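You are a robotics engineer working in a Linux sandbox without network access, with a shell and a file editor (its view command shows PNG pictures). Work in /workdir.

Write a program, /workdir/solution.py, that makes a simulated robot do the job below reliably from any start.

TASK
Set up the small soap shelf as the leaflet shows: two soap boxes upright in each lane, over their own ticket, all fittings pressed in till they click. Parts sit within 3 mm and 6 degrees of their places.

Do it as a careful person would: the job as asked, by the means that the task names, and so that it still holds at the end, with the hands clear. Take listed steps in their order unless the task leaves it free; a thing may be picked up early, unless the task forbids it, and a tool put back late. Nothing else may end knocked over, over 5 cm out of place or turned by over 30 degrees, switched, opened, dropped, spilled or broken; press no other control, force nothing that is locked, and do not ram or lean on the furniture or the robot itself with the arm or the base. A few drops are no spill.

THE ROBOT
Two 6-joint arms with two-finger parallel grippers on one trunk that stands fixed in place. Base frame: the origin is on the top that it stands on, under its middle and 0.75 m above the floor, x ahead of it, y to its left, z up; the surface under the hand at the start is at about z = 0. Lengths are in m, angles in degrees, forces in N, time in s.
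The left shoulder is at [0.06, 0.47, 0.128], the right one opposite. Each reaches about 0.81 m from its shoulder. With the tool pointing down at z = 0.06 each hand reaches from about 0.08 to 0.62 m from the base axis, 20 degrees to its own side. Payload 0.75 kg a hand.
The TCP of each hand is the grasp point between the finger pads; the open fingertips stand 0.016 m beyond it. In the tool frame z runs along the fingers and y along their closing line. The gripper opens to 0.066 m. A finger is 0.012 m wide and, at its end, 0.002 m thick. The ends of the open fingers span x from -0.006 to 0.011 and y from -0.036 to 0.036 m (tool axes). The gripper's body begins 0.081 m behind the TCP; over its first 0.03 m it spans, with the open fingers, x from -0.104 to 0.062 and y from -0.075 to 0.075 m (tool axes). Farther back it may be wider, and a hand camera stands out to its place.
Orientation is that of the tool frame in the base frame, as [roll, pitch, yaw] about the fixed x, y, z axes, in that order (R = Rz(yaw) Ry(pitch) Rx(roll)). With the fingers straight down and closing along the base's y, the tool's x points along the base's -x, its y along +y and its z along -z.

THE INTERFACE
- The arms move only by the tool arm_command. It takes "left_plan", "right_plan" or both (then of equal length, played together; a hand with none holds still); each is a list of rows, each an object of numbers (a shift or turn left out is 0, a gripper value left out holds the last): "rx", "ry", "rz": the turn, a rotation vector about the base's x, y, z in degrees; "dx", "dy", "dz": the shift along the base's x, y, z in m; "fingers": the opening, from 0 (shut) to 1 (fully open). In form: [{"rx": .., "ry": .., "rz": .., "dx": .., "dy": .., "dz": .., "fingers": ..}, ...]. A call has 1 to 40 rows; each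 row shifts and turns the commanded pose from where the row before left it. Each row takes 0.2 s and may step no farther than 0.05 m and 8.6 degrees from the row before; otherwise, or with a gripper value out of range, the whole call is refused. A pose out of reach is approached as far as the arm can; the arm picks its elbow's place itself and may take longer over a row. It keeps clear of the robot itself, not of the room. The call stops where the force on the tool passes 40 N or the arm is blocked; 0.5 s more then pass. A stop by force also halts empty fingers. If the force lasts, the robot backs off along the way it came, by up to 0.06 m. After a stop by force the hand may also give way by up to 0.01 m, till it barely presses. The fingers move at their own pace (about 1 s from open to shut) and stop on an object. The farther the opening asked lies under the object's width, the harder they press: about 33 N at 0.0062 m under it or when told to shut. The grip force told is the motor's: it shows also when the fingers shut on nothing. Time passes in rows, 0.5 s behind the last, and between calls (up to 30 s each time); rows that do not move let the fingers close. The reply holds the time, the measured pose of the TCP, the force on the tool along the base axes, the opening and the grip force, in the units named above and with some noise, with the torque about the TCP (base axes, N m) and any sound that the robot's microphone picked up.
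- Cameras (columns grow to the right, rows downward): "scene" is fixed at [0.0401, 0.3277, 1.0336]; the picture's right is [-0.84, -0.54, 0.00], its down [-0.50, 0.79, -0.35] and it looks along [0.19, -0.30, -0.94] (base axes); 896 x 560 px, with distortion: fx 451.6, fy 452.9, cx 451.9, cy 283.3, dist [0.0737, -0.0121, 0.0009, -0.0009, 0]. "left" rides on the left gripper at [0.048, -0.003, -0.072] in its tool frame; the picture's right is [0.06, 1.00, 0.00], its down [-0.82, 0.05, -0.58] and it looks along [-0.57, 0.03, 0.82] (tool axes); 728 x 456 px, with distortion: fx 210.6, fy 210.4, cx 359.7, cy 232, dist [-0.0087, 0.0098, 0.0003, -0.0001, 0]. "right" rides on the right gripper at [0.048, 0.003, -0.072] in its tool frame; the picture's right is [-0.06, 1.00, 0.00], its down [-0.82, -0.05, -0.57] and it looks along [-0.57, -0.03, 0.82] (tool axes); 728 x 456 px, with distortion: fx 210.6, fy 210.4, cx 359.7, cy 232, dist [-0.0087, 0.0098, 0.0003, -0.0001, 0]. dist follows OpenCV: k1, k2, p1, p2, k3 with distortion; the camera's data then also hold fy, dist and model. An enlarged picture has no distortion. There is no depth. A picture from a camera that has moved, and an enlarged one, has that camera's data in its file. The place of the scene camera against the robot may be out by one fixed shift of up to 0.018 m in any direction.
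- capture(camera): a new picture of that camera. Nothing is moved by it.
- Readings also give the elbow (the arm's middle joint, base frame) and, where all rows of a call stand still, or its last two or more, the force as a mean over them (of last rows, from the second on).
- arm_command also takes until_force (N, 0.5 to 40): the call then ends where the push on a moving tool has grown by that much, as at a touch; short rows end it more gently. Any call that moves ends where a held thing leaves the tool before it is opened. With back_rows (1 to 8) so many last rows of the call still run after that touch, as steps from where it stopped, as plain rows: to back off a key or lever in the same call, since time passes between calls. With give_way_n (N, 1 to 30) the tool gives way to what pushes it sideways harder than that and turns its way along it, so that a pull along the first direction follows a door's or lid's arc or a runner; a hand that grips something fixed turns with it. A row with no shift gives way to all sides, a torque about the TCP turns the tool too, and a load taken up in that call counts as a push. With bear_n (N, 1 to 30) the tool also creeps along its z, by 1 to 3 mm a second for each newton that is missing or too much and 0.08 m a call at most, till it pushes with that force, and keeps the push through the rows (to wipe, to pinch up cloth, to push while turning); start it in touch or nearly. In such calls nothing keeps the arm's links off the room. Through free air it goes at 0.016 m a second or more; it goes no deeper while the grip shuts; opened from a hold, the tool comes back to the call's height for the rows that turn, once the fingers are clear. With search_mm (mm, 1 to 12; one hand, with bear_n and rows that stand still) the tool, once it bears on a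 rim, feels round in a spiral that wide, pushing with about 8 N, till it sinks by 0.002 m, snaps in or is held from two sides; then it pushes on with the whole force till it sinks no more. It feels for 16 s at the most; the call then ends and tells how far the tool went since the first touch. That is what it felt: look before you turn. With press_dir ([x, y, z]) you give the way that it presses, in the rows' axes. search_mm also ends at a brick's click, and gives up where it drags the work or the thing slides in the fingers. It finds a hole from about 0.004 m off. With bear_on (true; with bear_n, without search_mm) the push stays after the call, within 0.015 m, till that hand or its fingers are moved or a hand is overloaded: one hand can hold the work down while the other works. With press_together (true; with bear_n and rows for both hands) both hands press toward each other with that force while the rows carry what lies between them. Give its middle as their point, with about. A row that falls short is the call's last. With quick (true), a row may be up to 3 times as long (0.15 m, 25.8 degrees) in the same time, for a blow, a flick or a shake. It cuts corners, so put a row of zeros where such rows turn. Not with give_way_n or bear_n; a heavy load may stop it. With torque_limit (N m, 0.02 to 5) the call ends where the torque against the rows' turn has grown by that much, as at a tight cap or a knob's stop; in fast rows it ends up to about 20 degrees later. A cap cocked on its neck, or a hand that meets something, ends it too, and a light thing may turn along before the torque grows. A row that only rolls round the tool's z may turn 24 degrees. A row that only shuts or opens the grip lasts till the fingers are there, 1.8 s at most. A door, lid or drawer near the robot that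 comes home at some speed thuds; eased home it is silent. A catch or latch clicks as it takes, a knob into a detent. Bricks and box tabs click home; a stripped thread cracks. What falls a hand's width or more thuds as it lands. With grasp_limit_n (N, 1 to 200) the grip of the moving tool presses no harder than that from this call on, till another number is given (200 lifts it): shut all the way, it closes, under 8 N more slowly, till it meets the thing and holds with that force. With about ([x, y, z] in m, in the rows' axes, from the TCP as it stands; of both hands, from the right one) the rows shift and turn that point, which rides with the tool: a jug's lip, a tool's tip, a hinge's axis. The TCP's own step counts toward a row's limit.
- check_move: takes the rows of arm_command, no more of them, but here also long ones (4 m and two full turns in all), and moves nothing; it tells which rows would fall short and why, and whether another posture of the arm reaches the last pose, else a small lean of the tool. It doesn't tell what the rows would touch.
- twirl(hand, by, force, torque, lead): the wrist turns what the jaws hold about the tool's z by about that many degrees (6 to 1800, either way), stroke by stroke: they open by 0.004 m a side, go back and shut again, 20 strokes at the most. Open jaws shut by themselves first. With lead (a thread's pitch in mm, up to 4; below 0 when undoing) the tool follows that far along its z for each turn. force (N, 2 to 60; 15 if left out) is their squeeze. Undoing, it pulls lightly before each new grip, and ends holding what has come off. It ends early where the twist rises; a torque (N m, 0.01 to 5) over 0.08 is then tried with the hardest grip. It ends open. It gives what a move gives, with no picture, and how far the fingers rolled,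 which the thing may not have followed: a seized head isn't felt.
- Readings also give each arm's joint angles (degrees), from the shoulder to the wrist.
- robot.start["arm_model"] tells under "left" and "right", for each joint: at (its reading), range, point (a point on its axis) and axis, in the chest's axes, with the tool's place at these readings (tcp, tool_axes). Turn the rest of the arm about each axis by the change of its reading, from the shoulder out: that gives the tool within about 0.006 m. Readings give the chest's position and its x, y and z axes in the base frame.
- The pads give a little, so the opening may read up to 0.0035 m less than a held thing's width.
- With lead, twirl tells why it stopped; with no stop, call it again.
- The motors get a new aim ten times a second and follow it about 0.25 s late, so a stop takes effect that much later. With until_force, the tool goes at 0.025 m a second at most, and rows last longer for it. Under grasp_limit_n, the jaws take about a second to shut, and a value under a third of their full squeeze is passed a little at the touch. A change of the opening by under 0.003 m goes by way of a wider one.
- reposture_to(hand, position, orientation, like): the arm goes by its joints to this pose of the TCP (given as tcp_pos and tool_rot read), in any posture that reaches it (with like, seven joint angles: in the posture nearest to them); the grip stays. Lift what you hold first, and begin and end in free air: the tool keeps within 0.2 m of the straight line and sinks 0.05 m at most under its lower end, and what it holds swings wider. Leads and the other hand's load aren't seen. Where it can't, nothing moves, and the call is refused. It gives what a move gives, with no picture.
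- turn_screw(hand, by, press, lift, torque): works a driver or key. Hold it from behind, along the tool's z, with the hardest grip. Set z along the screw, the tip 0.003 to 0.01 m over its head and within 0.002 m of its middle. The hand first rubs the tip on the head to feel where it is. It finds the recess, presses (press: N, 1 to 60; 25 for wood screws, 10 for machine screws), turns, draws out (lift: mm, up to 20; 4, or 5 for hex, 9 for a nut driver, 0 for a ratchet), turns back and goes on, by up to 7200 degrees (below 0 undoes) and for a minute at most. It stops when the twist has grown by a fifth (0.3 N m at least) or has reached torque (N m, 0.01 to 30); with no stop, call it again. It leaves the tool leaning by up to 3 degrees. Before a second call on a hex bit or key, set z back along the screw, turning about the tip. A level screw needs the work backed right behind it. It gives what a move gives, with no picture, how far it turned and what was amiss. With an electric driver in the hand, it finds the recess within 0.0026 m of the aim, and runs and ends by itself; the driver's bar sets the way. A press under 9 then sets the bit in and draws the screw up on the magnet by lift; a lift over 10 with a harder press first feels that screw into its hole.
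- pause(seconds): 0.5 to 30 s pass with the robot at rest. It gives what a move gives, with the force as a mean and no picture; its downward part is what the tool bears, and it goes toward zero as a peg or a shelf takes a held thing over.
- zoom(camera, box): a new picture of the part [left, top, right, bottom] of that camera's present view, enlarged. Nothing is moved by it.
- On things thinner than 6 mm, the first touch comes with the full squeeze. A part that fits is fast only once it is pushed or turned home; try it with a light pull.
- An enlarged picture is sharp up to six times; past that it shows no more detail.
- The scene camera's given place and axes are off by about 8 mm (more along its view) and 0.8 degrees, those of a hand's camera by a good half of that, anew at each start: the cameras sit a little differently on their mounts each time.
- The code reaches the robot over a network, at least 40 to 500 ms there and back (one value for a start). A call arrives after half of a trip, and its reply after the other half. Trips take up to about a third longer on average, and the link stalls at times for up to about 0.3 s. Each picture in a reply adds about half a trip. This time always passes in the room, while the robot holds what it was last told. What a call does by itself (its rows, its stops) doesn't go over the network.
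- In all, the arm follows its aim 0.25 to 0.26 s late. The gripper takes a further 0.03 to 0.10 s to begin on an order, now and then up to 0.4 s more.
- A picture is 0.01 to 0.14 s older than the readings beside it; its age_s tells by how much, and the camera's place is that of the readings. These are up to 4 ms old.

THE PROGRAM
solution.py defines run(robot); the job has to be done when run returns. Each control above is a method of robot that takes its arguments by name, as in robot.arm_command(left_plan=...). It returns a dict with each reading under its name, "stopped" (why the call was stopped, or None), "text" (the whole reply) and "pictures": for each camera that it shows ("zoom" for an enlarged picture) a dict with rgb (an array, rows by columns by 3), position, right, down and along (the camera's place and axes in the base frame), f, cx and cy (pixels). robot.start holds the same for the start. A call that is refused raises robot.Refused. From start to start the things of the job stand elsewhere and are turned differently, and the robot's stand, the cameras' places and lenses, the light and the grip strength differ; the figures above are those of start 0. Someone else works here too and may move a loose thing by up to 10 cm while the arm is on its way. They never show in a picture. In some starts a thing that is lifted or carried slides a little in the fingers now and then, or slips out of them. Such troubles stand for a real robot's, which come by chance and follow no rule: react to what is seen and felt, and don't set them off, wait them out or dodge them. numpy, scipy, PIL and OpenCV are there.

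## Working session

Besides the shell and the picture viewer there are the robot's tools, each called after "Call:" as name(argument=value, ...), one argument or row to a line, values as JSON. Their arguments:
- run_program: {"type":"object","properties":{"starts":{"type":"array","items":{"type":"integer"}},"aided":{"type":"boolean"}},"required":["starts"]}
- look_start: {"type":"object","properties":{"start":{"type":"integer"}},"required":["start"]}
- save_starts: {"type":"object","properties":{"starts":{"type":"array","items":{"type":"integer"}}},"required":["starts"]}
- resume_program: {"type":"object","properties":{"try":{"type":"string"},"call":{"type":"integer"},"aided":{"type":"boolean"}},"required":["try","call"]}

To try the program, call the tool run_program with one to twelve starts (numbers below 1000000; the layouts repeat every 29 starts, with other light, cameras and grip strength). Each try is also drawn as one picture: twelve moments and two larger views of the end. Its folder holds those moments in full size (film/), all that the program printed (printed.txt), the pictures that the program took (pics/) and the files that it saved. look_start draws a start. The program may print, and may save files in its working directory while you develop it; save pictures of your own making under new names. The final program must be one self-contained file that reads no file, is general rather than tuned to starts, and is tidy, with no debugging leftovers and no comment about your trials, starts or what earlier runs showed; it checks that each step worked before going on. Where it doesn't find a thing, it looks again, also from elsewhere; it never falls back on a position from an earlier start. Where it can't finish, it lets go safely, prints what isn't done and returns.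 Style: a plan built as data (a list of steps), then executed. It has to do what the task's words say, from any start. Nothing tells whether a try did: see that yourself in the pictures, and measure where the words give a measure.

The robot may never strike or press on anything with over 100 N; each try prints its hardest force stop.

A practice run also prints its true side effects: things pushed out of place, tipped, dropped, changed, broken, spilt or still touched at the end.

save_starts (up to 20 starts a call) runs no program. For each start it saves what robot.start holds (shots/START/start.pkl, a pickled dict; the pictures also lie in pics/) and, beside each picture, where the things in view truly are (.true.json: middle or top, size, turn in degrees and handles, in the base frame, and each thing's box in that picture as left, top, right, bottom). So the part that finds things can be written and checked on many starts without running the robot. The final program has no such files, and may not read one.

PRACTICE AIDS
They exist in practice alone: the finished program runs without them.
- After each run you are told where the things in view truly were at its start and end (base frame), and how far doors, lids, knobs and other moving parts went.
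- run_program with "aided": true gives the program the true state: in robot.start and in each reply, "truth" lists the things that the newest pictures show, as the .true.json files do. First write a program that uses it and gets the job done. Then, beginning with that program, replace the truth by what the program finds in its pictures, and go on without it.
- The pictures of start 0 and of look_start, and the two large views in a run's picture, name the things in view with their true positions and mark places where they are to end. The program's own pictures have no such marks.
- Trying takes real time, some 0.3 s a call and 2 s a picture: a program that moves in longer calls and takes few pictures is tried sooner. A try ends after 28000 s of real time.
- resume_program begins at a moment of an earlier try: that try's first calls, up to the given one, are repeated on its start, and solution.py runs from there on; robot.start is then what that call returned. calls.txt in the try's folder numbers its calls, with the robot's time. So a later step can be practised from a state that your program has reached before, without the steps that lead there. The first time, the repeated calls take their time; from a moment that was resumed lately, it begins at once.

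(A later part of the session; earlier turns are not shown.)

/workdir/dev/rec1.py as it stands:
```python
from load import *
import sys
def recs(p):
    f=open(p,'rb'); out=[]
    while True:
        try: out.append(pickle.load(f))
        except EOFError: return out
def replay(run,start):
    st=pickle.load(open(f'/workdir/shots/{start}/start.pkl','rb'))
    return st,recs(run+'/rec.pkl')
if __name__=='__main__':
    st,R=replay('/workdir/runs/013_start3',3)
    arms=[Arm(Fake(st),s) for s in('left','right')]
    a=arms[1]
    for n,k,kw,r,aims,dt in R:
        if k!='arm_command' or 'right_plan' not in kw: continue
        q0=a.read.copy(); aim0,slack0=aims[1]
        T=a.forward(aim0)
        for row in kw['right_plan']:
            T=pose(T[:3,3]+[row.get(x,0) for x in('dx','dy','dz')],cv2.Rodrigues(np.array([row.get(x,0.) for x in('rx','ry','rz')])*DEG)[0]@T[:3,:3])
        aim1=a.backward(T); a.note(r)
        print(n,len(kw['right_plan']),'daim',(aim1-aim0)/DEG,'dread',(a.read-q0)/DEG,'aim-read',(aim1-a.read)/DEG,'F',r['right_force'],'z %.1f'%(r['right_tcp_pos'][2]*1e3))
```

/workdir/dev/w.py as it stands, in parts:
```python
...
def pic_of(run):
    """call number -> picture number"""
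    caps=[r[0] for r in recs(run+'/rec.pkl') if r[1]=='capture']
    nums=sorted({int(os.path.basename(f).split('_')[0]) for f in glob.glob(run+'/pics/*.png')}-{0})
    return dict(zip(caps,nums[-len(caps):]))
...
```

View /tmp/m.jpg

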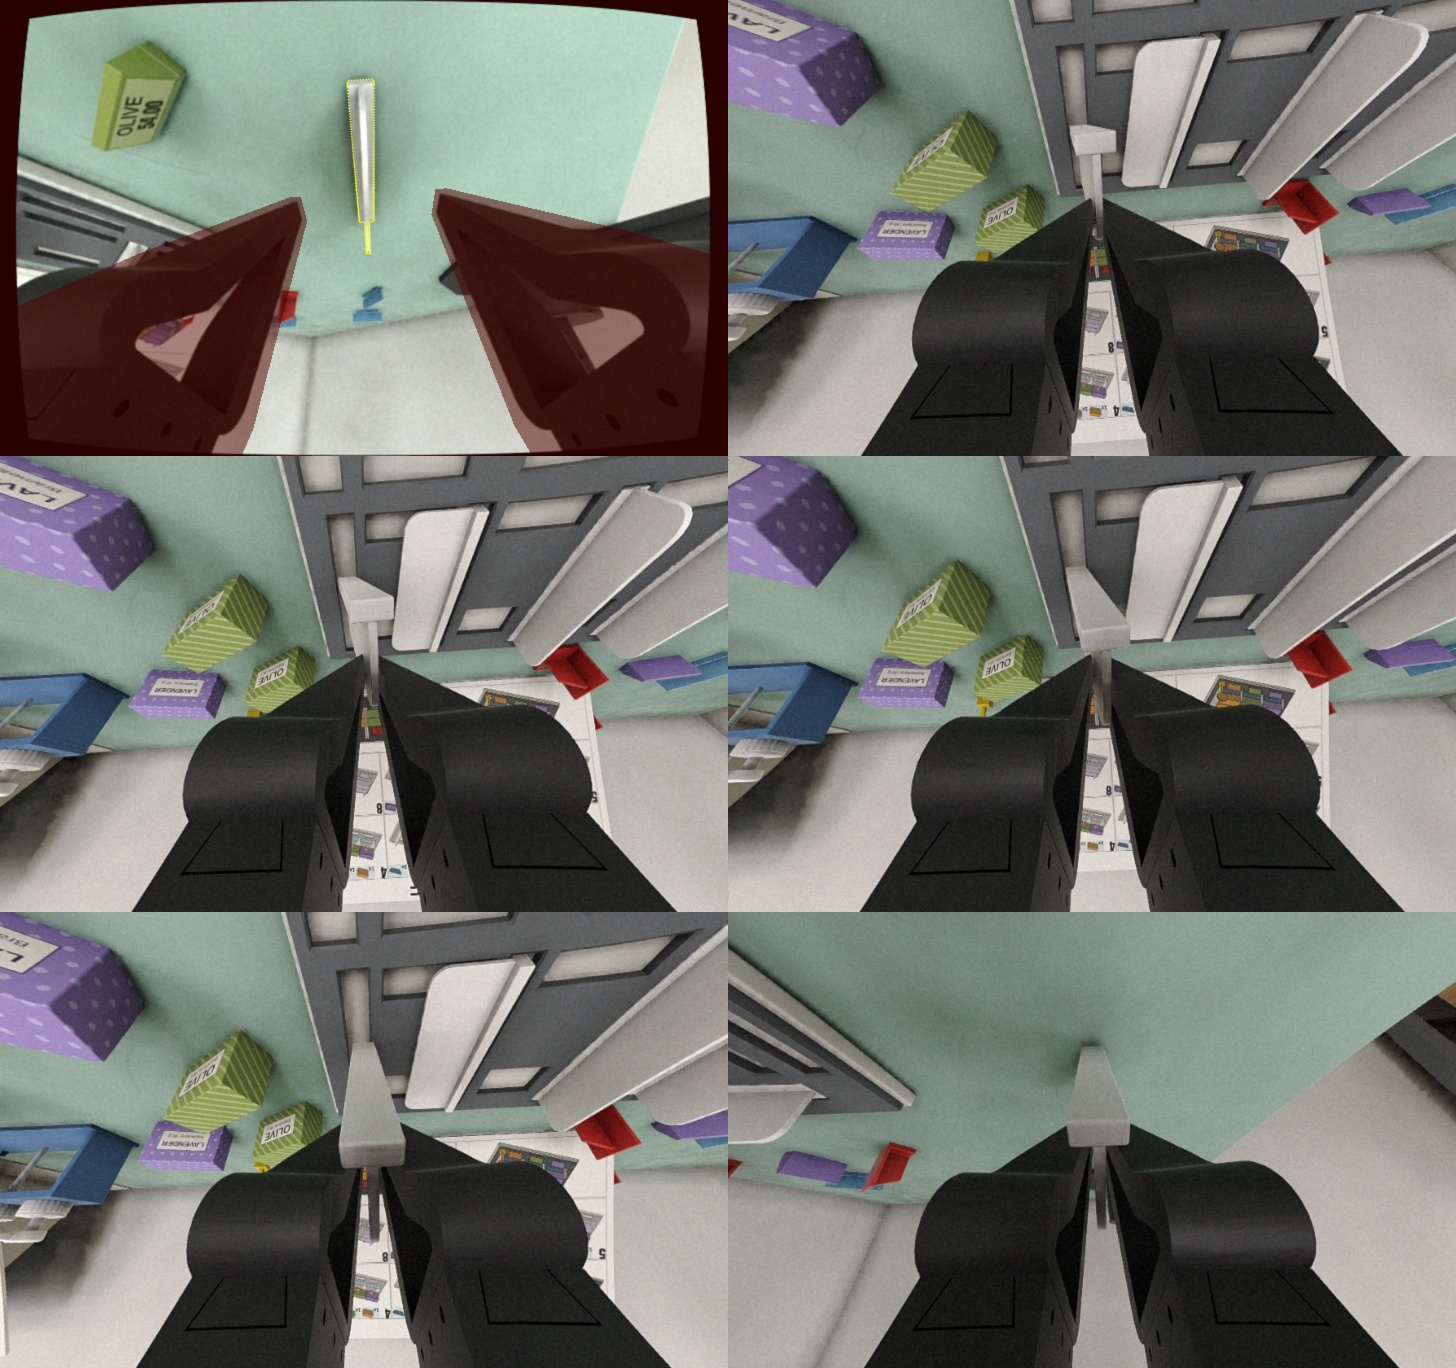

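```bash
cd /workdir/runs; awk '/^#4 /,0' 049_start26/log.txt | head -60 | cut -c1-175; echo; grep -h "^#.*divider" */log.txt | grep -o "tips ([^)]*)" | sort | uniq -c; grep -H "^#.*divider" 04*/log.txt 03*/log.txt | grep -v "tips (0, 0" | cut -c1-170
```

```text
#4 call 135 t=256 the divider at 126, 14 mm on the base left RELAY to [140.0 60.0 0.0] from [269.8 274.1 23.0] tips (0, 0, 18) slant 0/0
  seen 1.00 204 [0.2 -0.3 0.1 -0.1 0.1 -0.7]
    at [-0.1 0.3 0.6] [-0.0 0.1 0.0] F [0.4 1.8 2.8] 
    at [0.4 0.2 -0.1] [-0.1 0.1 -0.1] F [0.1 1.5 2.6] 
    at [-0.2 -0.5 -0.1] [-0.1 0.1 -0.3] F [0.0 1.1 1.8] 
  gripped 2.0 of 3 F 27.1
  held 0.96 130 [0.3 -0.4 -0.1 0.1 -0.1 0.0] open 2.0
    at [0.0 0.1 1.2] [0.1 -0.2 0.4] F [1.9 0.6 1.6] 
    at [0.0 0.0 0.9] [-0.0 0.2 0.0] F [1.0 0.6 2.1] 
    at [-0.6 0.0 -0.7] [0.0 0.2 -0.1] F [0.2 -0.3 4.9] 
    at [-0.6 0.0 -0.8] [0.0 0.2 -0.1] F [1.9 0.1 7.2] 
    at [-0.6 0.0 -0.9] [0.0 0.2 -0.1] F [3.5 -1.0 8.3] 
    at [-0.7 0.8 -0.8] [0.2 0.3 -0.2] F [-1.7 0.0 -0.8] released
#5 call 153 t=294 the divider at 126, 14 mm on the base right final from [140.0 60.0 23.0] tips (0, 0, 18) slant 0/0
  seen 1.00 227 [0.5 1.6 -0.0 -0.1 -0.1 0.1]
    at [-0.5 0.4 3.4] [-0.0 -0.1 0.0] F [-2.2 0.5 2.8] 
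    at [-0.4 -0.4 1.2] [-0.0 -0.1 0.1] F [-2.1 0.2 1.5] 
    at [0.6 -1.0 -3.3] [-0.1 0.0 0.1] F [-3.4 0.2 1.3] 
    at [0.1 -0.1 -0.1] [0.1 -0.0 0.2] F [1.2 0.2 0.3] 
  gripped 2.0 of 3 F 27.2
  held 0.84 107 [0.6 -0.8 0.0 -0.4 -1.3 0.2] open 2.0
  base 0.61 461 [0.6 -0.5 -1.0 -0.1 0.0 0.1]
    >> call 166 arm_command stopped in row 5 (right hand): the held thing left the tool; the commanded pose is now the : snap
  TROUBLE at call 166: stopped in row 5 (right hand): the held thing left the tool; open 0.0 tips [350.7 -134.2 58.8]
    tumbled divider [-86.4 -265.8 33.1] [-0.1 0.2 1.0] 0.63
    tumbled divider [-87.3 -267.1 34.8] [0.4 0.1 0.9] 0.62
    tumbled divider [-60.5 -268.8 44.8] [1.0 0.0 -0.1] 0.64
    tumbled divider [-66.9 -267.3 42.1] [1.0 0.1 -0.2] 0.65
    tumbled divider [-69.3 -266.2 40.4] [1.0 0.1 -0.2] 0.64
    tumbled divider [-34.7 -276.8 63.3] [1.0 0.1 -0.1] 0.62
    tumbled divider [-53.1 -273.1 58.0] [0.9 -0.0 0.4] 0.65
  world: wanting ['divider'] []
  world: wanting [] [('divider', '[-116.7 -252.4 4.7]', 'LYING')]
  TROUBLE at call 199: no divider can be brought to its place; open 65.9 tips [360.8 -286.7 155.7]
  world: wanting ['divider'] []
  world: wanting ['divider'] []
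  world: wanting [] [('divider', '[634.5 -704.6 4.7]', 'LYING')]
  TROUBLE at call 274: no divider can be brought to its place; open 65.9 tips [357.4 -406.4 292.6]
  world: wanting [] [('divider', '[634.5 -704.6 4.7]', 'LYING')]
  TROUBLE at call 284: no divider can be brought to its place; open 65.9 tips [585.1 -669.2 198.7]
  world: wanting [] [('divider', '[634.5 -704.6 4.7]', 'LYING')]
  TROUBLE at call 294: no divider can be brought to its place; open 65.9 tips [546.7 -575.4 160.7]
  world: wanting [] [('divider', '[634.5 -704.6 4.7]', 'LYING')]
  TROUBLE at call 304: no divider can be brought to its place; open 65.9 tips [531.7 -594.9 166.6]
  world: wanting [] [('divider', '[634.5 -704.6 4.7]', 'LYING')]
  TROUBLE at call 314: no divider can be brought to its place; open 65.9 tips [539.2 -597.0 171.0]
  world: wanting [] [('divider', '[634.5 -704.6 4.7]', 'LYING')]
  TROUBLE at call 324: no divider can be brought to its place; open 65.9 tips [585.1 -669.9 198.0]
  world: wanting [] [('divider', '[634.5 -704.6 4.7]', 'LYING')]
  TROUBLE at call 334: no divider can be brought to its place; open 65.9 tips [546.5 -574.9 160.9]
  world: wanting [] [('divider', '[634.5 -704.6 4.7]', 'LYING')]
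  TROUBLE at call 344: no divider can be brought to its place; open 65.9 tips [532.6 -595.3 166.3]

      2 tips (0, -15, 18)
      1 tips (0, -30, 18)
    247 tips (0, 0, 18)
      4 tips (0, 1, 12)
      7 tips (0, 15, 18)
      4 tips (0, 30, 18)
043_start59/log.txt:#4 call 137 t=251 the divider at 126, 14 mm on the base left RELAY to [180.0 -60.0 0.0] from [268.8 541.8 23.0] tips (0, 15, 18) slant 20/20
043_start62/log.txt:#1 call 81 t=162 the divider at -126, 14 mm on the base right RELAY to [140.0 -300.0 0.0] from [529.2 -45.6 15.5] tips (0, 1, 12) slant 30/30
043_start64/log.txt:#1 call 81 t=167 the divider at -126, 14 mm on the base right RELAY to [140.0 60.0 0.0] from [518.5 -36.5 15.5] tips (0, 1, 12) slant 30/30
047_start71/log.txt:#4 call 138 t=194 the divider at 126, 14 mm on the base right final from [173.7 190.7 23.0] tips (0, 15, 18) slant 30/30
049_start22/log.txt:#1 call 81 t=163 the divider at -126, 14 mm on the base right RELAY to [180.0 60.0 0.0] from [505.1 -20.0 15.5] tips (0, 1, 12) slant 20/20
049_start22/log.txt:#5 call 151 t=234 the divider at 126, 14 mm on the base right final from [119.2 175.4 23.0] tips (0, 30, 18) slant 20/20
049_start23/log.txt:#3 call 116 t=274 the divider at 42, 14 mm on the base left final from [261.0 635.1 23.0] tips (0, -30, 18) slant 30/30
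049_start28/log.txt:#3 call 116 t=261 the divider at 42, 14 mm on the base left final from [178.4 366.7 23.0] tips (0, 30, 18) slant 30/30
030_start10/log.txt:#4 call 135 t=281 the divider at 126, 14 mm on the base left RELAY to [140.0 -20.0 0.0] from [565.5 277.2 23.0] tips (0, 15, 18) slant 5/5
030_start13/log.txt:#4 call 146 t=201 the divider at 126, 14 mm on the base right final from [175.1 190.7 23.0] tips (0, 15, 18) slant 30/30
031_start13/log.txt:#1 call 146 t=297 the divider at 126, 14 mm on the base right final from [175.1 190.7 23.0] tips (0, 15, 18) slant 30/30
037_start42/log.txt:#4 call 137 t=212 the divider at 126, 14 mm on the base right final from [174.3 190.7 23.0] tips (0, 15, 18) slant 30/30
037_start45/log.txt:#4 call 134 t=287 the divider at 126, 14 mm on the base left RELAY to [140.0 20.0 0.0] from [292.0 504.3 23.0] tips (0, 30, 18) slant 20/20
```

View /workdir/runs/049_start26/film.png

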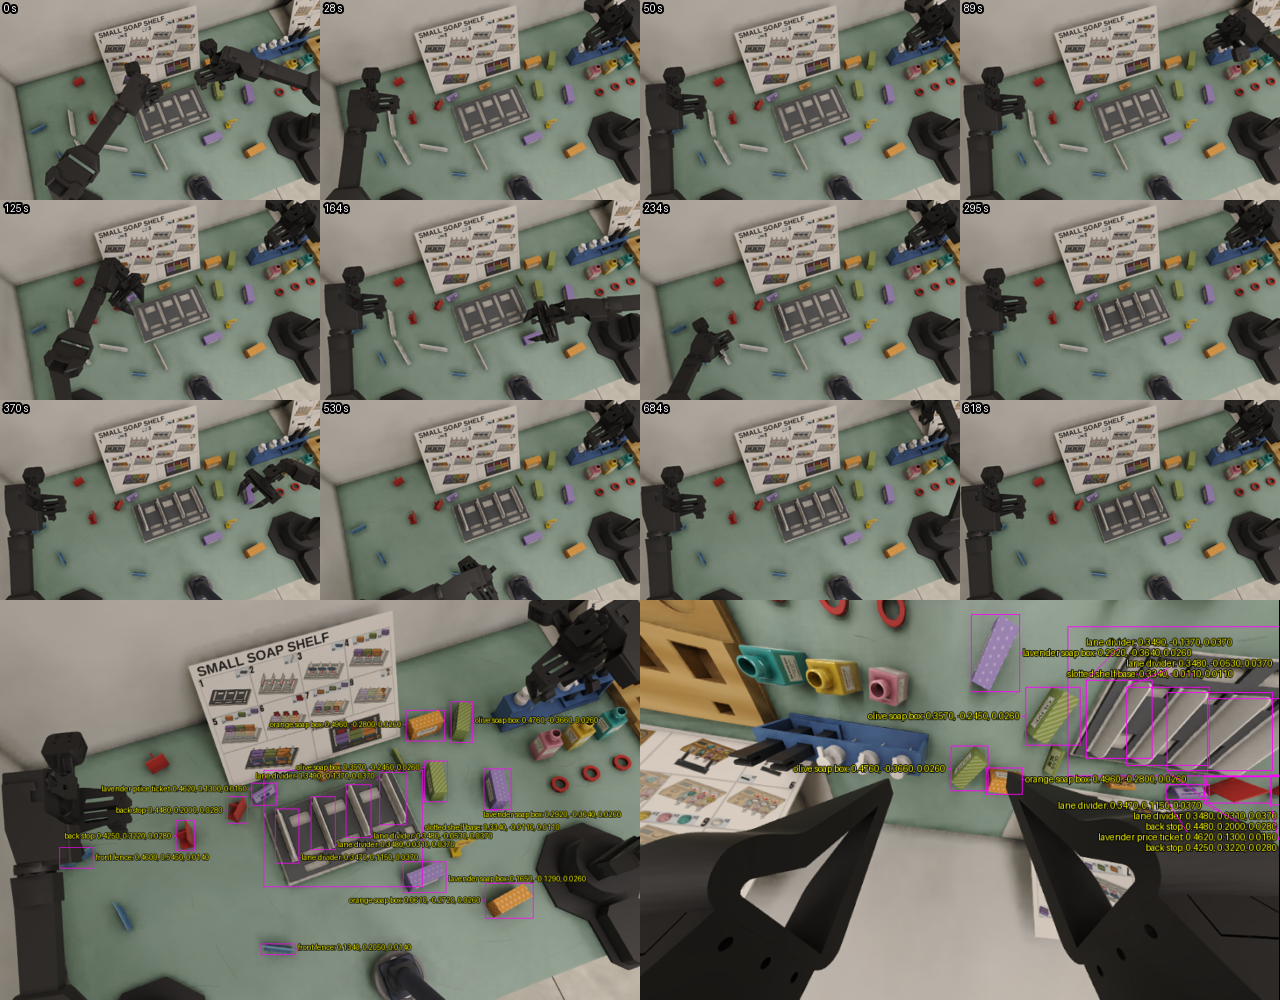

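```bash
cd /workdir/runs; grep -H "left the tool" */printed.txt | cut -c1-150; echo; grep -h "has slid" 03[5-9]*/printed.txt 04*/printed.txt | sed 's/.*: the //; s/ has slid.*//' | awk '{print $NF}' | sort | uniq -c; L=049_start21/log.txt; n=$(grep -n "olive ticket has slid" $L | head -1 | cut -d: -f1); sed -n "$((n-8)),\$p" $L | cut -c1-170
```

```text
017_start2/printed.txt:At the orange box at 84, -18 mm on the base: the right arm stopped: stopped in row 8 (right hand): the held thing left the tool
019_start16/printed.txt:At the olive box at 0, -18.6 mm on the base: stopped in row 2 (right hand): the held thing left the tool.
019_start16/printed.txt:At the lavender box at -84, 13.5 mm on the base: stopped in row 11 (right hand): the held thing left the tool.
019_start17/printed.txt:At the lavender box at -84, 13.5 mm on the base: stopped in row 2 (right hand): the held thing left the tool.
019_start8/printed.txt:At the olive box at 0, -18.6 mm on the base: stopped in row 9 (right hand): the held thing left the tool.
021_start9/printed.txt:core.Trouble: stopped in row 9 (left hand): the held thing left the tool
027_start16/printed.txt:At the lavender box at -84, 13.5 mm on the base: stopped in row 10 (left hand): the held thing left the tool.
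027_start16/printed.txt:At the lavender box at -84, 13.5 mm on the base: stopped in row 8 (left hand): the held thing left the tool.
030_start11/printed.txt:At the orange box at 84, -18.6 mm on the base: stopped in row 8 (right hand): the held thing left the tool.
032_start11/printed.txt:At the olive box at 0, 13.5 mm on the base: stopped in row 9 (right hand): the held thing left the tool.
035_start11/printed.txt:At the orange box at 84, -18.6 mm on the base: stopped in row 8 (right hand): the held thing left the tool.
035_start19/printed.txt:At the olive box at 0, -18.6 mm on the base: stopped in row 7 (right hand): the held thing left the tool.
035_start19/printed.txt:At the orange box at 84, -18.6 mm on the base: stopped in row 1 (right hand): the held thing left the tool.
043_start60/printed.txt:At the orange box at 84, 13.5 mm on the base: stopped in row 7 (right hand): the held thing left the tool.
043_start61/printed.txt:At the orange box at 84, -18 mm on the base: stopped in row 1 (right hand): the held thing left the tool.
043_start61/printed.txt:At the olive box at 0, 13.5 mm on the base: stopped in row 22 (right hand): the held thing left the tool.
047_start65/printed.txt:At the olive box at 0, -18 mm on the base: stopped in row 9 (right hand): the held thing left the tool.
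047_start68/printed.txt:At the olive box at 0, 13.5 mm on the base: stopped in row 1 (right hand): the held thing left the tool.
047_start68/printed.txt:At the olive box at 0, 13.5 mm on the base: stopped in row 10 (left hand): the held thing left the tool.
049_start26/printed.txt:At the divider at 126, 14 mm on the base: stopped in row 5 (right hand): the held thing left the tool.

     22 box
      3 divider
      4 flag
      8 stop
      5 ticket
    at [-0.3 -1.0 -0.4] [-0.3 -0.1 0.3] F [-2.6 0.0 -0.9] released
#21 call 528 t=984 the olive ticket at 0, -64.7 mm on the base right final from [478.0 -219.6 15.5] tips (0, 1, 12) slant 10/10
  seen 0.88 133 [-1.0 -0.3 -0.0 0.0 0.1 0.8]
    at [0.4 0.7 0.7] [0.2 0.0 0.1] F [-1.0 1.2 2.2] 
    at [1.0 0.0 -0.2] [0.1 0.1 0.1] F [-0.4 0.3 1.1] 
    at [0.3 0.2 -0.5] [0.0 -0.0 -0.1] F [1.3 -1.0 1.7] 
  gripped 52.8 of 54 F 32.9
  held 0.80 94 [0.2 -1.9 -11.4 -8.2 -0.4 -0.1] open 52.8
  TROUBLE at call 539: the olive ticket has slid in the fingers; open 52.8 tips [308.2 41.5 76.3]
  held 0.82 100 [0.1 -0.3 -3.0 -1.0 -0.2 -0.2] open 52.8
  base 0.82 554 [0.6 0.1 -1.1 0.1 -0.1 0.0]
    at [0.7 -0.1 0.9] [0.2 0.7 -0.1] F [-6.2 2.7 -0.6] 
    at [-1.5 0.8 2.2] [0.1 0.6 -0.0] F [7.3 -2.4 0.3] 
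    at [-1.7 0.9 1.8] [0.1 0.5 -0.1] F [-0.6 0.9 0.0] 
    at [2.7 -0.5 -1.2] [-0.2 -0.5 -0.2] F [-0.5 1.4 1.3] 
    at [0.9 0.4 0.7] [-0.0 -0.1 -0.2] F [7.2 -2.5 -0.4] 
    at [-0.1 0.1 -0.5] [-0.1 0.0 0.2] F [0.9 -1.1 0.7] 
    at [3.3 -2.4 -6.1] [-0.9 -0.9 -0.2] F [6.4 -2.3 0.6] 
    at [3.0 -2.7 -6.5] [-1.0 -0.8 0.0] F [-2.8 1.8 10.6] 
    at [3.2 -3.1 -6.4] [-1.6 -0.4 -0.2] F [-3.4 4.5 16.1] 
    at [3.1 -3.9 -6.9] [-2.3 -0.1 -0.5] F [-6.7 6.1 19.1] 
    at [3.2 -4.7 -7.0] [-2.9 0.3 -0.8] F [-5.3 6.8 22.0] 
  TROUBLE at call 553: the olive ticket gives way instead of going in; open 52.8 tips [302.1 39.6 31.5]
  held 0.78 98 [0.4 -0.1 -2.5 -0.6 -0.4 0.2] open 52.8
  base 0.82 554 [0.7 0.1 -0.9 0.1 -0.1 0.1]
    at [1.0 -0.3 -3.4] [-0.2 -0.4 0.1] F [-2.1 1.2 1.0] 
    at [0.6 -0.0 1.7] [0.0 0.0 0.1] F [-1.0 1.3 1.8] 
    at [0.4 0.3 2.3] [0.0 0.1 0.1] F [-0.6 0.7 1.5] 
    at [3.4 -2.7 -5.1] [-0.8 -0.8 -0.2] F [7.0 -2.5 0.6] 
    at [3.2 -6.6 -9.4] [-1.9 -0.6 -0.7] F [-2.9 0.7 8.4] 
  TROUBLE at call 562: the olive ticket gives way instead of going in; open 52.8 tips [300.1 39.8 31.8]
  held 0.78 100 [0.1 -0.2 -1.5 -0.8 -0.2 0.1] open 52.8
  base 0.83 555 [0.5 0.0 -0.9 0.1 -0.1 0.0]
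    at [-0.5 0.4 -1.5] [0.2 0.0 -0.0] F [0.8 -0.4 1.1] 
    at [-1.3 -0.5 0.3] [0.0 0.1 0.3] F [-0.1 -0.9 2.3] 
    at [0.5 -0.7 -1.9] [-0.1 -0.4 0.2] F [4.1 -1.0 0.3] 
    at [-1.1 -0.9 2.4] [-0.2 0.2 0.1] F [-1.1 0.4 2.4] 
    at [1.6 -3.3 -3.1] [-0.8 -0.3 0.0] F [3.4 -2.3 0.8] 
    at [2.7 -8.2 -9.2] [-2.1 -0.4 -0.6] F [-0.5 -0.3 2.9] 
  TROUBLE at call 572: the olive ticket gives way instead of going in; open 52.8 tips [298.2 40.3 33.5]
  held 0.75 95 [-0.1 -0.6 0.6 0.4 0.2 0.1] open 52.8
    at [-0.5 -0.1 0.3] [0.2 -0.1 -0.1] F [-1.2 -0.0 2.6] 
    at [0.5 0.1 -0.2] [0.2 -0.1 -0.0] F [-0.6 1.1 2.0] 
    at [0.3 -0.2 -1.6] [-0.4 0.1 -0.0] F [0.4 -0.0 1.7] 
    at [0.4 -0.4 -1.8] [-0.4 0.1 -0.1] F [-0.3 0.3 2.1] 
    at [0.5 -0.6 -1.9] [-0.5 0.1 -0.1] F [0.0 0.3 1.5] 
    at [0.4 -0.4 -2.1] [-0.4 0.1 -0.1] F [-0.1 0.8 -0.1] released
#22 call 583 t=1114 the olive ticket at 0, -64.7 mm on the base right final from [300.0 -340.0 15.5] tips (0, 1, 12) slant 5/5
  seen 0.43 52 [1.2 13.4 -0.0 -0.0 0.1 -178.6]
  TROUBLE at call 585: the olive ticket is not where it was; open 66.0 tips [298.6 -342.0 56.7]
  world: wanting [] [('olive ticket', '[284.0 -348.0 15.5]', 'up')]
#23 call 595 t=1138 the olive ticket at 0, -64.7 mm on the base right final from [284.0 -348.0 15.5] tips (0, 1, 12) slant 5/5
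  seen 0.40 49 [-0.1 -6.1 -0.0 0.1 -0.0 178.3]
  TROUBLE at call 597: the olive ticket is not where it was; open 66.0 tips [281.5 -349.8 59.8]
    tumbled olive ticket [284.9 -347.8 8.5] [0.0 0.4 0.9] 0.66
    tumbled olive ticket [278.5 -351.1 -2.2] [0.0 -0.6 0.8] 0.65
    tumbled olive ticket [278.5 -351.1 -2.2] [0.0 -0.6 0.8] 0.64
    tumbled olive ticket [276.0 -352.7 7.2] [0.0 -1.0 -0.1] 0.68
    tumbled olive ticket [276.0 -352.7 7.2] [0.0 -1.0 -0.1] 0.67
    tumbled olive ticket [276.0 -352.7 7.3] [-0.0 -1.0 -0.1] 0.67
    tumbled olive ticket [276.2 -352.5 6.2] [-0.1 -1.0 -0.0] 0.62
    tumbled olive ticket [284.9 -347.8 8.5] [0.0 0.4 0.9] 0.66
    tumbled olive ticket [276.0 -352.7 7.2] [0.0 -1.0 -0.1] 0.67
    tumbled olive ticket [276.0 -352.7 7.2] [0.0 -1.0 -0.1] 0.67
    tumbled olive ticket [277.5 -351.9 4.7] [0.0 -0.9 -0.5] 0.64
    tumbled olive ticket [276.0 -352.7 7.3] [-0.0 -1.0 -0.1] 0.68
    tumbled olive ticket [276.2 -352.5 6.2] [-0.1 -1.0 -0.0] 0.62
    tumbled olive ticket [278.5 -350.9 -2.0] [-0.0 0.5 -0.8] 0.67
    tumbled olive ticket [278.5 -351.0 -2.0] [-0.0 0.5 -0.8] 0.67
    tumbled olive ticket [278.4 -351.0 -2.1] [-0.0 0.5 -0.8] 0.68
    tumbled olive ticket [278.5 -351.0 -2.1] [-0.0 0.5 -0.8] 0.68
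    tumbled olive ticket [284.9 -347.8 8.5] [0.0 0.4 0.9] 0.66
    tumbled olive ticket [284.9 -347.7 8.6] [0.0 0.4 0.9] 0.66
    tumbled olive ticket [276.0 -352.7 7.2] [0.0 -1.0 -0.1] 0.68
    tumbled olive ticket [276.0 -352.7 7.2] [0.0 -1.0 -0.1] 0.67
    tumbled olive ticket [276.1 -352.7 7.2] [0.0 -1.0 -0.1] 0.68
    tumbled olive ticket [276.0 -352.7 7.3] [-0.0 -1.0 -0.1] 0.67
    tumbled olive ticket [276.2 -352.5 6.4] [-0.1 -1.0 -0.0] 0.62
    tumbled olive ticket [278.5 -350.9 -2.0] [-0.0 0.5 -0.8] 0.67
    tumbled olive ticket [278.5 -350.9 -2.0] [-0.0 0.5 -0.8] 0.67
    tumbled olive ticket [278.4 -351.0 -2.1] [-0.0 0.5 -0.8] 0.68
    tumbled olive ticket [278.5 -351.0 -2.0] [-0.0 0.5 -0.8] 0.67
  world: wanting [] [('olive ticket', '[276.1 -352.7 8.0]', 'LYING')]
#24 call 607 t=1172 the olive ticket at 0, -64.7 mm on the base right RELAY to [140.0 112.9 8.0] from [276.1 -352.7 8.0] tips (0, 1, 12) slant 10/10
```

```bash
cd /workdir/runs; for s in 23 27; do echo == $s; grep -B1 -A2 "TROUBLE" 049_start$s/log.txt | cut -c1-200 | head -40; done; echo == 24; L=049_start24/log.txt; n=$(grep -n "in the way" $L | head -1 | cut -d: -f1); sed -n "$((n-16)),$((n+40))p" $L | cut -c1-150
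```

```text
== 23
    at [-1.0 -0.1 -1.6] [-1.0 -0.9 0.8] F [1.6 1.8 0.1] released
  TROUBLE at call 135: no divider can be brought to its place; open 22.1 tips [367.2 105.0 76.0]
    tumbled divider [197.2 582.0 5.6] [0.4 0.1 0.9] 0.7
    tumbled divider [197.0 582.0 5.7] [0.4 0.1 0.9] 0.7
--
  world: wanting [] [('divider', '[197.2 582.0 5.6]', 'LYING')]
  TROUBLE at call 146: no divider can be brought to its place; open 65.7 tips [438.3 218.5 163.8]
  world: wanting [] [('divider', '[218.1 566.2 23.0]', 'up')]
#4 call 156 t=390 the divider at 126, 14 mm on the base left final from [218.1 566.2 23.0] tips (0, 0, 18) slant 20/20
== 27
  TROUBLE at call 81: no divider can be brought to its place; open 66.0 tips [365.7 401.4 287.9]
  world: wanting [] [('lavender box', '[475.7 -323.7 25.9]', 'up'), ('lavender ticket', '[447.4 38.5 15.5]', 'up'), ('lavender box', '[62.8 -202.8 25.9]', 'up'), ('olive box', '[149.1 -68.1 25.9]', 'u
  TROUBLE at call 92: no divider can be brought to its place; open 66.0 tips [200.9 401.1 170.8]
  world: wanting [] [('divider', '[618.5 -717.5 4.7]', 'LYING')]
  TROUBLE at call 102: no divider can be brought to its place; open 66.0 tips [222.2 312.7 141.9]
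  world: wanting [] [('divider', '[618.5 -717.5 4.7]', 'LYING')]
  TROUBLE at call 112: no divider can be brought to its place; open 66.0 tips [272.0 236.6 190.5]
  world: wanting [] [('divider', '[618.5 -717.5 4.7]', 'LYING')]
  TROUBLE at call 122: no divider can be brought to its place; open 66.0 tips [444.2 281.9 173.2]
  world: wanting [] [('divider', '[618.5 -717.5 4.7]', 'LYING')]
  TROUBLE at call 132: no divider can be brought to its place; open 66.0 tips [200.3 402.4 172.2]
  world: wanting [] [('divider', '[618.5 -717.5 4.7]', 'LYING')]
  TROUBLE at call 142: no divider can be brought to its place; open 66.0 tips [220.0 269.1 200.3]
  world: wanting [] [('divider', '[618.5 -717.5 4.7]', 'LYING')]
  TROUBLE at call 152: no divider can be brought to its place; open 66.0 tips [270.8 239.2 189.5]
  world: wanting [] [('divider', '[256.2 450.3 23.0]', 'up')]
#1 call 162 t=493 the divider at -126, 14 mm on the base left final from [304.1 307.4 23.0] tips (0, 0, 18) slant 0/0
== 24
    at [-0.1 -0.1 2.2] [0.2 -0.2 -0.2] F [0.0 -0.5 -0.4] released
#9 call 229 t=377 the lavender box at -84, -18 mm on the base right final from [116.7 -213.2 25.9] tips (0, 0, 30) slant 20/20
  seen 0.94 131 [-0.0 0.6 -0.3 -0.0 0.3 -1.0]
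    at [0.4 0.5 -0.3] [0.1 -0.3 0.2] F [-0.3 0.1 2.2] 
    at [-0.2 -0.3 -0.6] [0.1 0.2 -0.2] F [-0.0 0.4 2.8] 
    at [0.2 -0.3 -0.1] [-0.0 0.1 0.1] F [-1.1 0.2 2.3] 
  gripped 29.3 of 30 F 32.3
  held 0.99 95 [-0.3 -0.0 -0.5 -0.1 0.0 0.4] open 29.3
  base 0.76 534 [-0.1 -0.2 -0.6 0.0 -0.1 0.0]
    at [-0.9 0.7 3.5] [0.2 0.3 0.3] F [9.0 -5.4 -2.3] 
    at [1.6 -0.7 -7.3] [-0.4 -0.6 -0.1] F [-3.0 1.9 1.4] 
    at [0.3 0.7 1.9] [0.0 -0.1 -0.1] F [7.8 -4.2 -3.1] 
    at [2.4 -0.7 -12.7] [-0.4 -0.9 -0.1] F [-4.5 3.5 0.1] 
    at [-0.4 0.3 3.6] [0.1 -0.2 0.0] F [5.2 -3.5 -2.2] 
    at [-0.2 -1.2 -4.1] [-0.5 -0.2 -0.0] F [-5.0 3.7 0.1] 
    at [-1.5 0.2 6.9] [0.1 0.1 0.0] F [-3.0 1.6 0.4] 
  TROUBLE at call 247: something is in the way of the hand; open 29.3 tips [359.1 83.8 86.9]
  held 0.96 93 [0.0 -0.1 -0.3 -0.1 0.2 0.0] open 29.3
  base 0.75 516 [-0.0 -0.3 -0.3 -0.0 -0.1 -0.0]
    at [-1.1 0.4 4.8] [0.2 0.6 0.3] F [9.0 -6.6 -3.0] 
    at [1.4 -0.7 -4.6] [-0.4 -0.5 -0.2] F [-2.1 1.3 1.2] 
    at [-1.0 -0.2 4.8] [0.2 0.1 0.2] F [7.3 -4.7 -2.0] 
    at [-0.6 -0.6 -4.1] [-0.1 -0.2 0.2] F [-2.1 1.3 2.0] 
    at [0.4 -0.5 -1.2] [-0.1 -0.5 0.2] F [1.2 -0.6 0.2] 
    at [-0.2 -0.2 -0.7] [-0.2 -0.3 -0.0] F [-2.6 0.5 1.0] 
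    at [1.1 1.0 -3.1] [-0.5 -0.9 0.0] F [-3.7 2.5 0.9] 
    at [0.2 -0.6 2.9] [0.1 0.3 -0.3] F [-8.5 5.5 -2.5] 
    at [-0.9 -0.2 3.5] [0.3 0.6 -0.3] F [-8.3 5.2 -0.4] 
    at [-0.3 0.9 2.2] [0.3 0.8 -0.0] F [-8.4 5.3 -0.9] 
    at [0.2 -0.2 -0.6] [0.3 0.1 -0.0] F [3.0 -1.9 0.6] 
    at [0.5 -0.4 -0.8] [0.1 -0.0 -0.2] F [1.4 -1.0 3.8] 
    at [1.3 -0.4 -0.3] [0.1 -0.2 0.1] F [1.1 -1.0 0.5] 
    again
    at [0.3 0.4 1.0] [0.4 0.0 0.3] F [8.2 -5.5 -1.1] 
    at [-0.2 -0.7 -0.8] [-0.2 -0.2 0.2] F [3.9 -1.9 -1.5] 
    at [-0.6 -1.0 -0.4] [0.0 -0.0 0.2] F [-6.9 4.0 -1.2] 
    at [0.7 -1.0 -0.5] [-0.1 -0.2 0.1] F [5.5 -3.2 1.4] 
    at [0.7 -0.9 -0.6] [-0.1 -0.2 0.1] F [2.7 -1.9 3.9] 
    again
    at [-0.2 0.3 0.2] [0.1 0.0 -0.0] F [7.7 -5.4 -2.4] 
    at [0.5 -1.0 -4.2] [-0.3 -0.6 0.1] F [-2.7 2.1 1.0] 
    at [-1.8 -0.8 5.3] [-0.2 -0.3 -0.1] F [7.1 -5.3 -1.9] 
    at [0.6 0.1 -2.2] [-0.4 -0.5 -0.0] F [-1.8 -0.1 0.9] 
    at [-0.3 1.4 -0.6] [-0.0 -0.1 -0.1] F [-10.0 5.7 -0.1] 
    at [0.3 1.4 -1.0] [-0.0 0.2 -0.3] F [0.6 0.1 4.6] 
    at [0.7 1.3 -1.0] [-0.1 0.1 -0.3] F [-4.0 2.0 7.4] 
    again
    at [1.1 1.0 1.1] [-0.1 0.1 -0.1] F [9.2 -4.8 -1.5] 
    at [-1.7 0.1 1.7] [0.2 0.1 -0.1] F [8.7 -5.1 -2.6] 
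    at [2.6 -1.6 -7.3] [-0.5 -0.9 -0.1] F [5.5 -4.4 -1.5] 
    at [-1.1 1.1 5.8] [0.1 0.1 0.1] F [4.4 -4.1 -1.5] 
  TROUBLE at call 280: something is in the way of the hand; open 29.3 tips [359.4 83.5 71.5]
  held 0.90 87 [-0.1 0.0 0.1 0.0 -0.0 0.0] open 29.3
  base 0.74 519 [0.0 -0.4 -0.3 -0.0 -0.1 0.0]
    at [-1.3 0.1 4.5] [0.1 0.4 -0.0] F [10.1 -5.9 -3.3] 
    at [-1.0 -0.1 0.9] [-0.1 0.2 -0.0] F [-0.6 1.0 0.9] 
    at [-0.6 -0.2 -1.7] [-0.0 -0.1 0.1] F [1.9 -0.3 0.3] 
```

```bash
cd /workdir/runs; L=049_start28/log.txt; n=$(grep -n "met something" $L | head -1 | cut -d: -f1); sed -n "$((n-16)),$((n+14))p" $L | cut -c1-150; echo ...; n=$(grep -n "met something" $L | tail -1 | cut -d: -f1); sed -n "$((n-8)),$((n+22))p" $L | cut -c1-150; echo == 20;  L=049_start20/log.txt; n=$(grep -n "met something" $L | head -1 | cut -d: -f1); sed -n "$((n-14)),$((n+14))p" $L | cut -c1-150
```

```text
    at [0.0 1.2 0.3] [-0.0 -0.1 -0.2] F [-0.3 0.7 0.6] 
    at [-0.4 0.5 -0.6] [0.0 -0.1 -0.1] F [-0.2 1.0 2.0] 
    at [-0.1 0.0 -1.1] [0.0 -0.1 -0.1] F [-2.1 0.8 6.5] 
    at [-0.0 -0.0 -1.2] [0.0 -0.1 -0.1] F [-1.1 -0.6 7.7] 
    at [-0.2 0.3 -1.1] [0.1 -0.1 -0.1] F [0.1 0.3 -0.8] released
#12 call 340 t=442 the lavender box at -84, 13.5 mm on the base left final from [140.0 -60.0 25.9] tips (0, 0, 38) slant 0/12
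  seen 0.85 178 [3.1 0.8 -0.3 0.1 -0.1 -0.0]
    at [-0.2 0.5 3.3] [0.0 -0.0 0.1] F [1.4 0.3 1.9] 
    at [0.4 0.1 2.5] [-0.0 -0.1 0.2] F [1.1 0.3 2.5] 
    at [-0.0 0.3 0.8] [0.0 -0.0 0.2] F [1.8 -0.3 2.5] 
  gripped 29.1 of 30 F 28.9
  held 0.94 111 [0.6 0.5 -1.4 0.1 0.2 -0.0] open 29.1
  base 0.85 429 [-0.5 -0.1 0.2 0.0 -0.1 0.0]
    at [-1.0 -0.8 0.4] [0.1 0.1 -0.0] F [0.8 0.1 1.0] 
    at [-0.2 -0.7 -0.1] [0.0 0.1 -0.1] F [-4.4 -0.9 -0.7] 
    at [-0.0 1.1 3.9] [-0.2 -0.4 -0.0] F [-3.8 1.3 11.0] 
  TROUBLE at call 354: the hand has met something on its way down; open 29.3 tips [221.7 155.5 92.4]
  held 0.89 104 [-1.0 0.2 3.9 -0.5 2.7 1.6] open 29.3
  base 0.84 405 [-0.5 0.1 0.2 0.1 -0.1 -0.0]
    at [-0.9 0.1 -0.7] [-0.1 -0.1 0.0] F [0.0 -0.6 0.8] 
    at [-1.9 1.1 6.0] [-0.2 -0.2 0.2] F [-6.4 1.7 12.8] 
  TROUBLE at call 360: the hand has met something on its way down; open 29.3 tips [221.0 156.4 90.7]
  held 0.84 97 [-0.3 -0.0 2.2 -0.5 0.5 1.2] open 29.3
  base 0.84 391 [-0.8 0.0 -0.1 0.1 -0.1 0.0]
    at [0.5 0.6 -0.7] [-0.2 0.3 -0.0] F [0.3 0.4 0.8] 
    at [-2.2 0.3 3.9] [0.0 0.2 -0.0] F [-6.6 2.1 12.7] 
  TROUBLE at call 366: the hand has met something on its way down; open 29.3 tips [219.7 156.4 86.1]
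  held 0.79 91 [0.2 -0.2 2.4 -0.5 -0.4 1.6] open 29.3
  base 0.82 368 [-0.7 0.2 0.0 0.1 -0.1 -0.0]
    at [0.3 -0.6 0.0] [-0.1 0.2 -0.0] F [0.8 0.5 0.3] 
    at [-2.2 1.0 2.3] [-0.2 0.1 0.2] F [-5.2 2.3 11.2] 
...
  TROUBLE at call 394: the hand has met something on its way down; open 29.3 tips [424.4 254.9 40.4]
  held 0.54 89 [-0.0 -0.2 0.4 0.0 0.3 -0.1] open 29.3
    at [-0.2 -0.1 -0.6] [-0.1 0.2 -0.2] F [-0.1 1.1 1.4] 
    at [1.4 2.7 7.1] [0.6 -0.3 0.1] F [-2.0 2.6 12.6] 
  TROUBLE at call 400: the hand has met something on its way down; open 29.4 tips [424.5 262.3 38.0]
  held 0.51 78 [-0.2 0.1 -0.9 0.1 0.1 -1.9] open 29.3
    at [-0.4 -0.3 0.1] [0.1 0.3 0.2] F [0.3 0.1 -0.2] 
    at [1.0 -0.6 4.5] [-0.0 -0.3 0.3] F [1.1 -0.7 8.0] 
  TROUBLE at call 406: the hand has met something on its way down; open 29.3 tips [421.2 256.7 36.3]
  held 0.57 95 [-0.7 -0.1 -0.7 0.2 0.2 0.4] open 29.3
    at [-1.1 0.5 0.5] [-0.1 0.2 -0.2] F [0.0 1.4 1.5] 
    at [1.9 1.6 3.0] [0.4 -0.8 0.1] F [0.9 1.7 10.4] 
    at [4.2 1.3 3.9] [0.6 -1.3 -0.0] F [-1.1 0.1 28.1] 
    at [4.2 1.3 3.9] [0.6 -1.3 -0.0] F [-1.1 0.1 28.1] 
    at [4.3 1.3 3.8] [0.7 -1.4 -0.0] F [-1.8 0.6 26.4] 
    at [5.3 0.9 3.8] [0.7 -1.5 -0.0] F [-1.2 0.9 1.4] released
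#13 call 416 t=776 the lavender box at -84, 13.5 mm on the base left final from [220.0 340.0 25.9] tips (0, 0, 38) slant 15/19
  seen 0.96 201 [-6.9 0.7 -0.0 -0.3 -0.1 -2.8]
    at [-0.1 -0.4 0.8] [-0.1 -0.1 0.1] F [-0.3 -0.2 2.5] 
    at [0.3 1.0 0.8] [0.2 0.0 0.1] F [-0.5 1.5 3.8] 
    at [1.3 -0.9 0.3] [0.1 0.0 0.1] F [-0.4 0.3 2.9] 
  gripped 29.1 of 30 F 29.7
  held 0.97 115 [0.6 0.6 0.0 0.2 0.1 0.4] open 29.1
  base 0.95 424 [-0.3 0.3 0.0 0.1 -0.3 -0.0]
    at [0.6 -0.0 -0.4] [-0.1 0.2 0.2] F [-0.4 1.1 2.3] 
    at [-1.1 1.3 0.2] [0.0 0.1 -0.1] F [0.4 0.1 1.7] 
    at [-0.8 -0.3 -1.2] [-0.1 0.0 -0.1] F [-0.4 0.6 0.3] 
    at [0.5 -0.2 2.0] [0.1 -0.3 -0.3] F [0.5 0.7 1.2] 
    at [-0.2 0.7 -0.2] [0.1 -0.2 -0.1] F [-0.7 2.0 6.7] 
    at [-0.2 0.7 -0.3] [0.1 -0.2 -0.1] F [0.1 -0.1 5.5] 
    at [-0.2 0.6 -0.3] [0.1 -0.2 0.0] F [3.2 0.5 7.8] 
== 20
    at [-0.3 0.2 -1.7] [0.3 -0.2 0.4] F [-3.0 -4.7 -2.8] 
    at [-2.1 -1.5 3.8] [-0.6 0.5 -0.1] F [5.9 14.5 -0.7] 
    at [2.3 0.0 -0.8] [0.1 -0.2 0.1] F [3.0 5.4 -0.4] 
    at [0.2 0.5 -0.3] [0.1 -0.2 0.0] F [3.4 7.2 -1.3] 
    at [-1.6 0.6 0.3] [-0.2 0.3 0.1] F [-0.9 -2.2 1.4] 
    at [-0.6 1.7 -0.1] [0.1 -0.0 0.1] F [2.7 8.4 0.9] 
    at [0.0 1.9 0.0] [0.1 -0.1 0.0] F [-0.2 2.0 1.0] 
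    again
    at [1.1 -1.6 -0.4] [-0.1 -0.0 0.6] F [1.3 0.5 -3.4] 
    at [-1.8 -0.1 1.0] [-0.1 0.4 -0.1] F [0.4 -0.7 -3.2] 
    at [0.3 2.9 -1.7] [0.4 -0.2 -0.2] F [1.1 0.8 -3.1] 
    at [0.8 -1.9 1.1] [-0.5 0.1 0.1] F [-1.1 1.3 -3.1] 
    at [-0.8 -1.5 11.3] [-1.0 0.3 0.0] F [2.6 6.6 5.2] 
    at [-1.3 -1.7 11.2] [-0.9 1.0 0.1] F [0.4 -3.3 16.8] 
  TROUBLE at call 300: the hand has met something on its way down; open 29.3 tips [250.2 95.4 69.6]
  held 0.99 97 [0.2 0.1 0.1 0.1 -0.3 0.1] open 29.3
  base 0.71 393 [-0.4 -0.1 0.0 -0.1 0.0 -0.0]
    at [1.2 0.0 -2.7] [0.2 -0.2 0.3] F [-5.9 -11.1 0.7] 
    at [0.6 -0.4 0.7] [-0.2 0.2 0.1] F [-5.0 -9.9 0.0] 
    at [0.4 -1.2 3.6] [-1.0 0.4 0.0] F [-3.6 -9.0 -1.1] 
    at [-0.5 0.4 -1.2] [-0.8 0.4 0.1] F [-3.8 -10.2 -0.4] 
    at [-0.3 0.9 0.4] [-0.0 0.2 0.1] F [3.1 10.2 -2.6] 
    at [1.5 -0.4 0.2] [0.2 0.0 -0.2] F [0.0 -2.7 5.5] 
    at [1.6 -0.4 -0.2] [0.3 -0.1 -0.2] F [-1.7 -3.4 5.9] 
    at [1.7 -0.4 -0.2] [0.3 -0.1 0.1] F [1.6 6.4 3.0] 
    again
    at [1.3 1.1 -3.1] [0.5 -0.5 -0.2] F [-4.9 -11.0 -1.7] 
    at [0.1 0.4 -1.7] [0.2 -0.1 0.2] F [-2.0 -6.1 -1.1] 
    at [0.3 -1.2 1.6] [-0.5 0.3 -0.2] F [4.8 10.9 -2.2] 
```

```bash
cd /workdir/runs/049_start21; python3 - <<'E'
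import sys; sys.path.insert(0,'/workdir/dev')
from w import *
p=pic_of('.')
ims=[cv2.imread('v21a.jpg'),cv2.imread(glob.glob(f'pics/{p[539]:03d}_*.png')[0]),cv2.imread(glob.glob(f'pics/{p[max(k for k in p if k<562)]:03d}_*.png')[0]),cv2.imread('v21b.jpg'),cv2.imread('v22a.jpg'),cv2.imread('v23a.jpg')]
ims=[cv2.resize(i,(728,456)) for i in ims]+[np.zeros((456,728,3),'u1')]*6
cv2.imwrite('/tmp/m.jpg',np.vstack([np.hstack(ims[k:k+2]) for k in (0,2,4)]))
E
```

```text
(no output)
```

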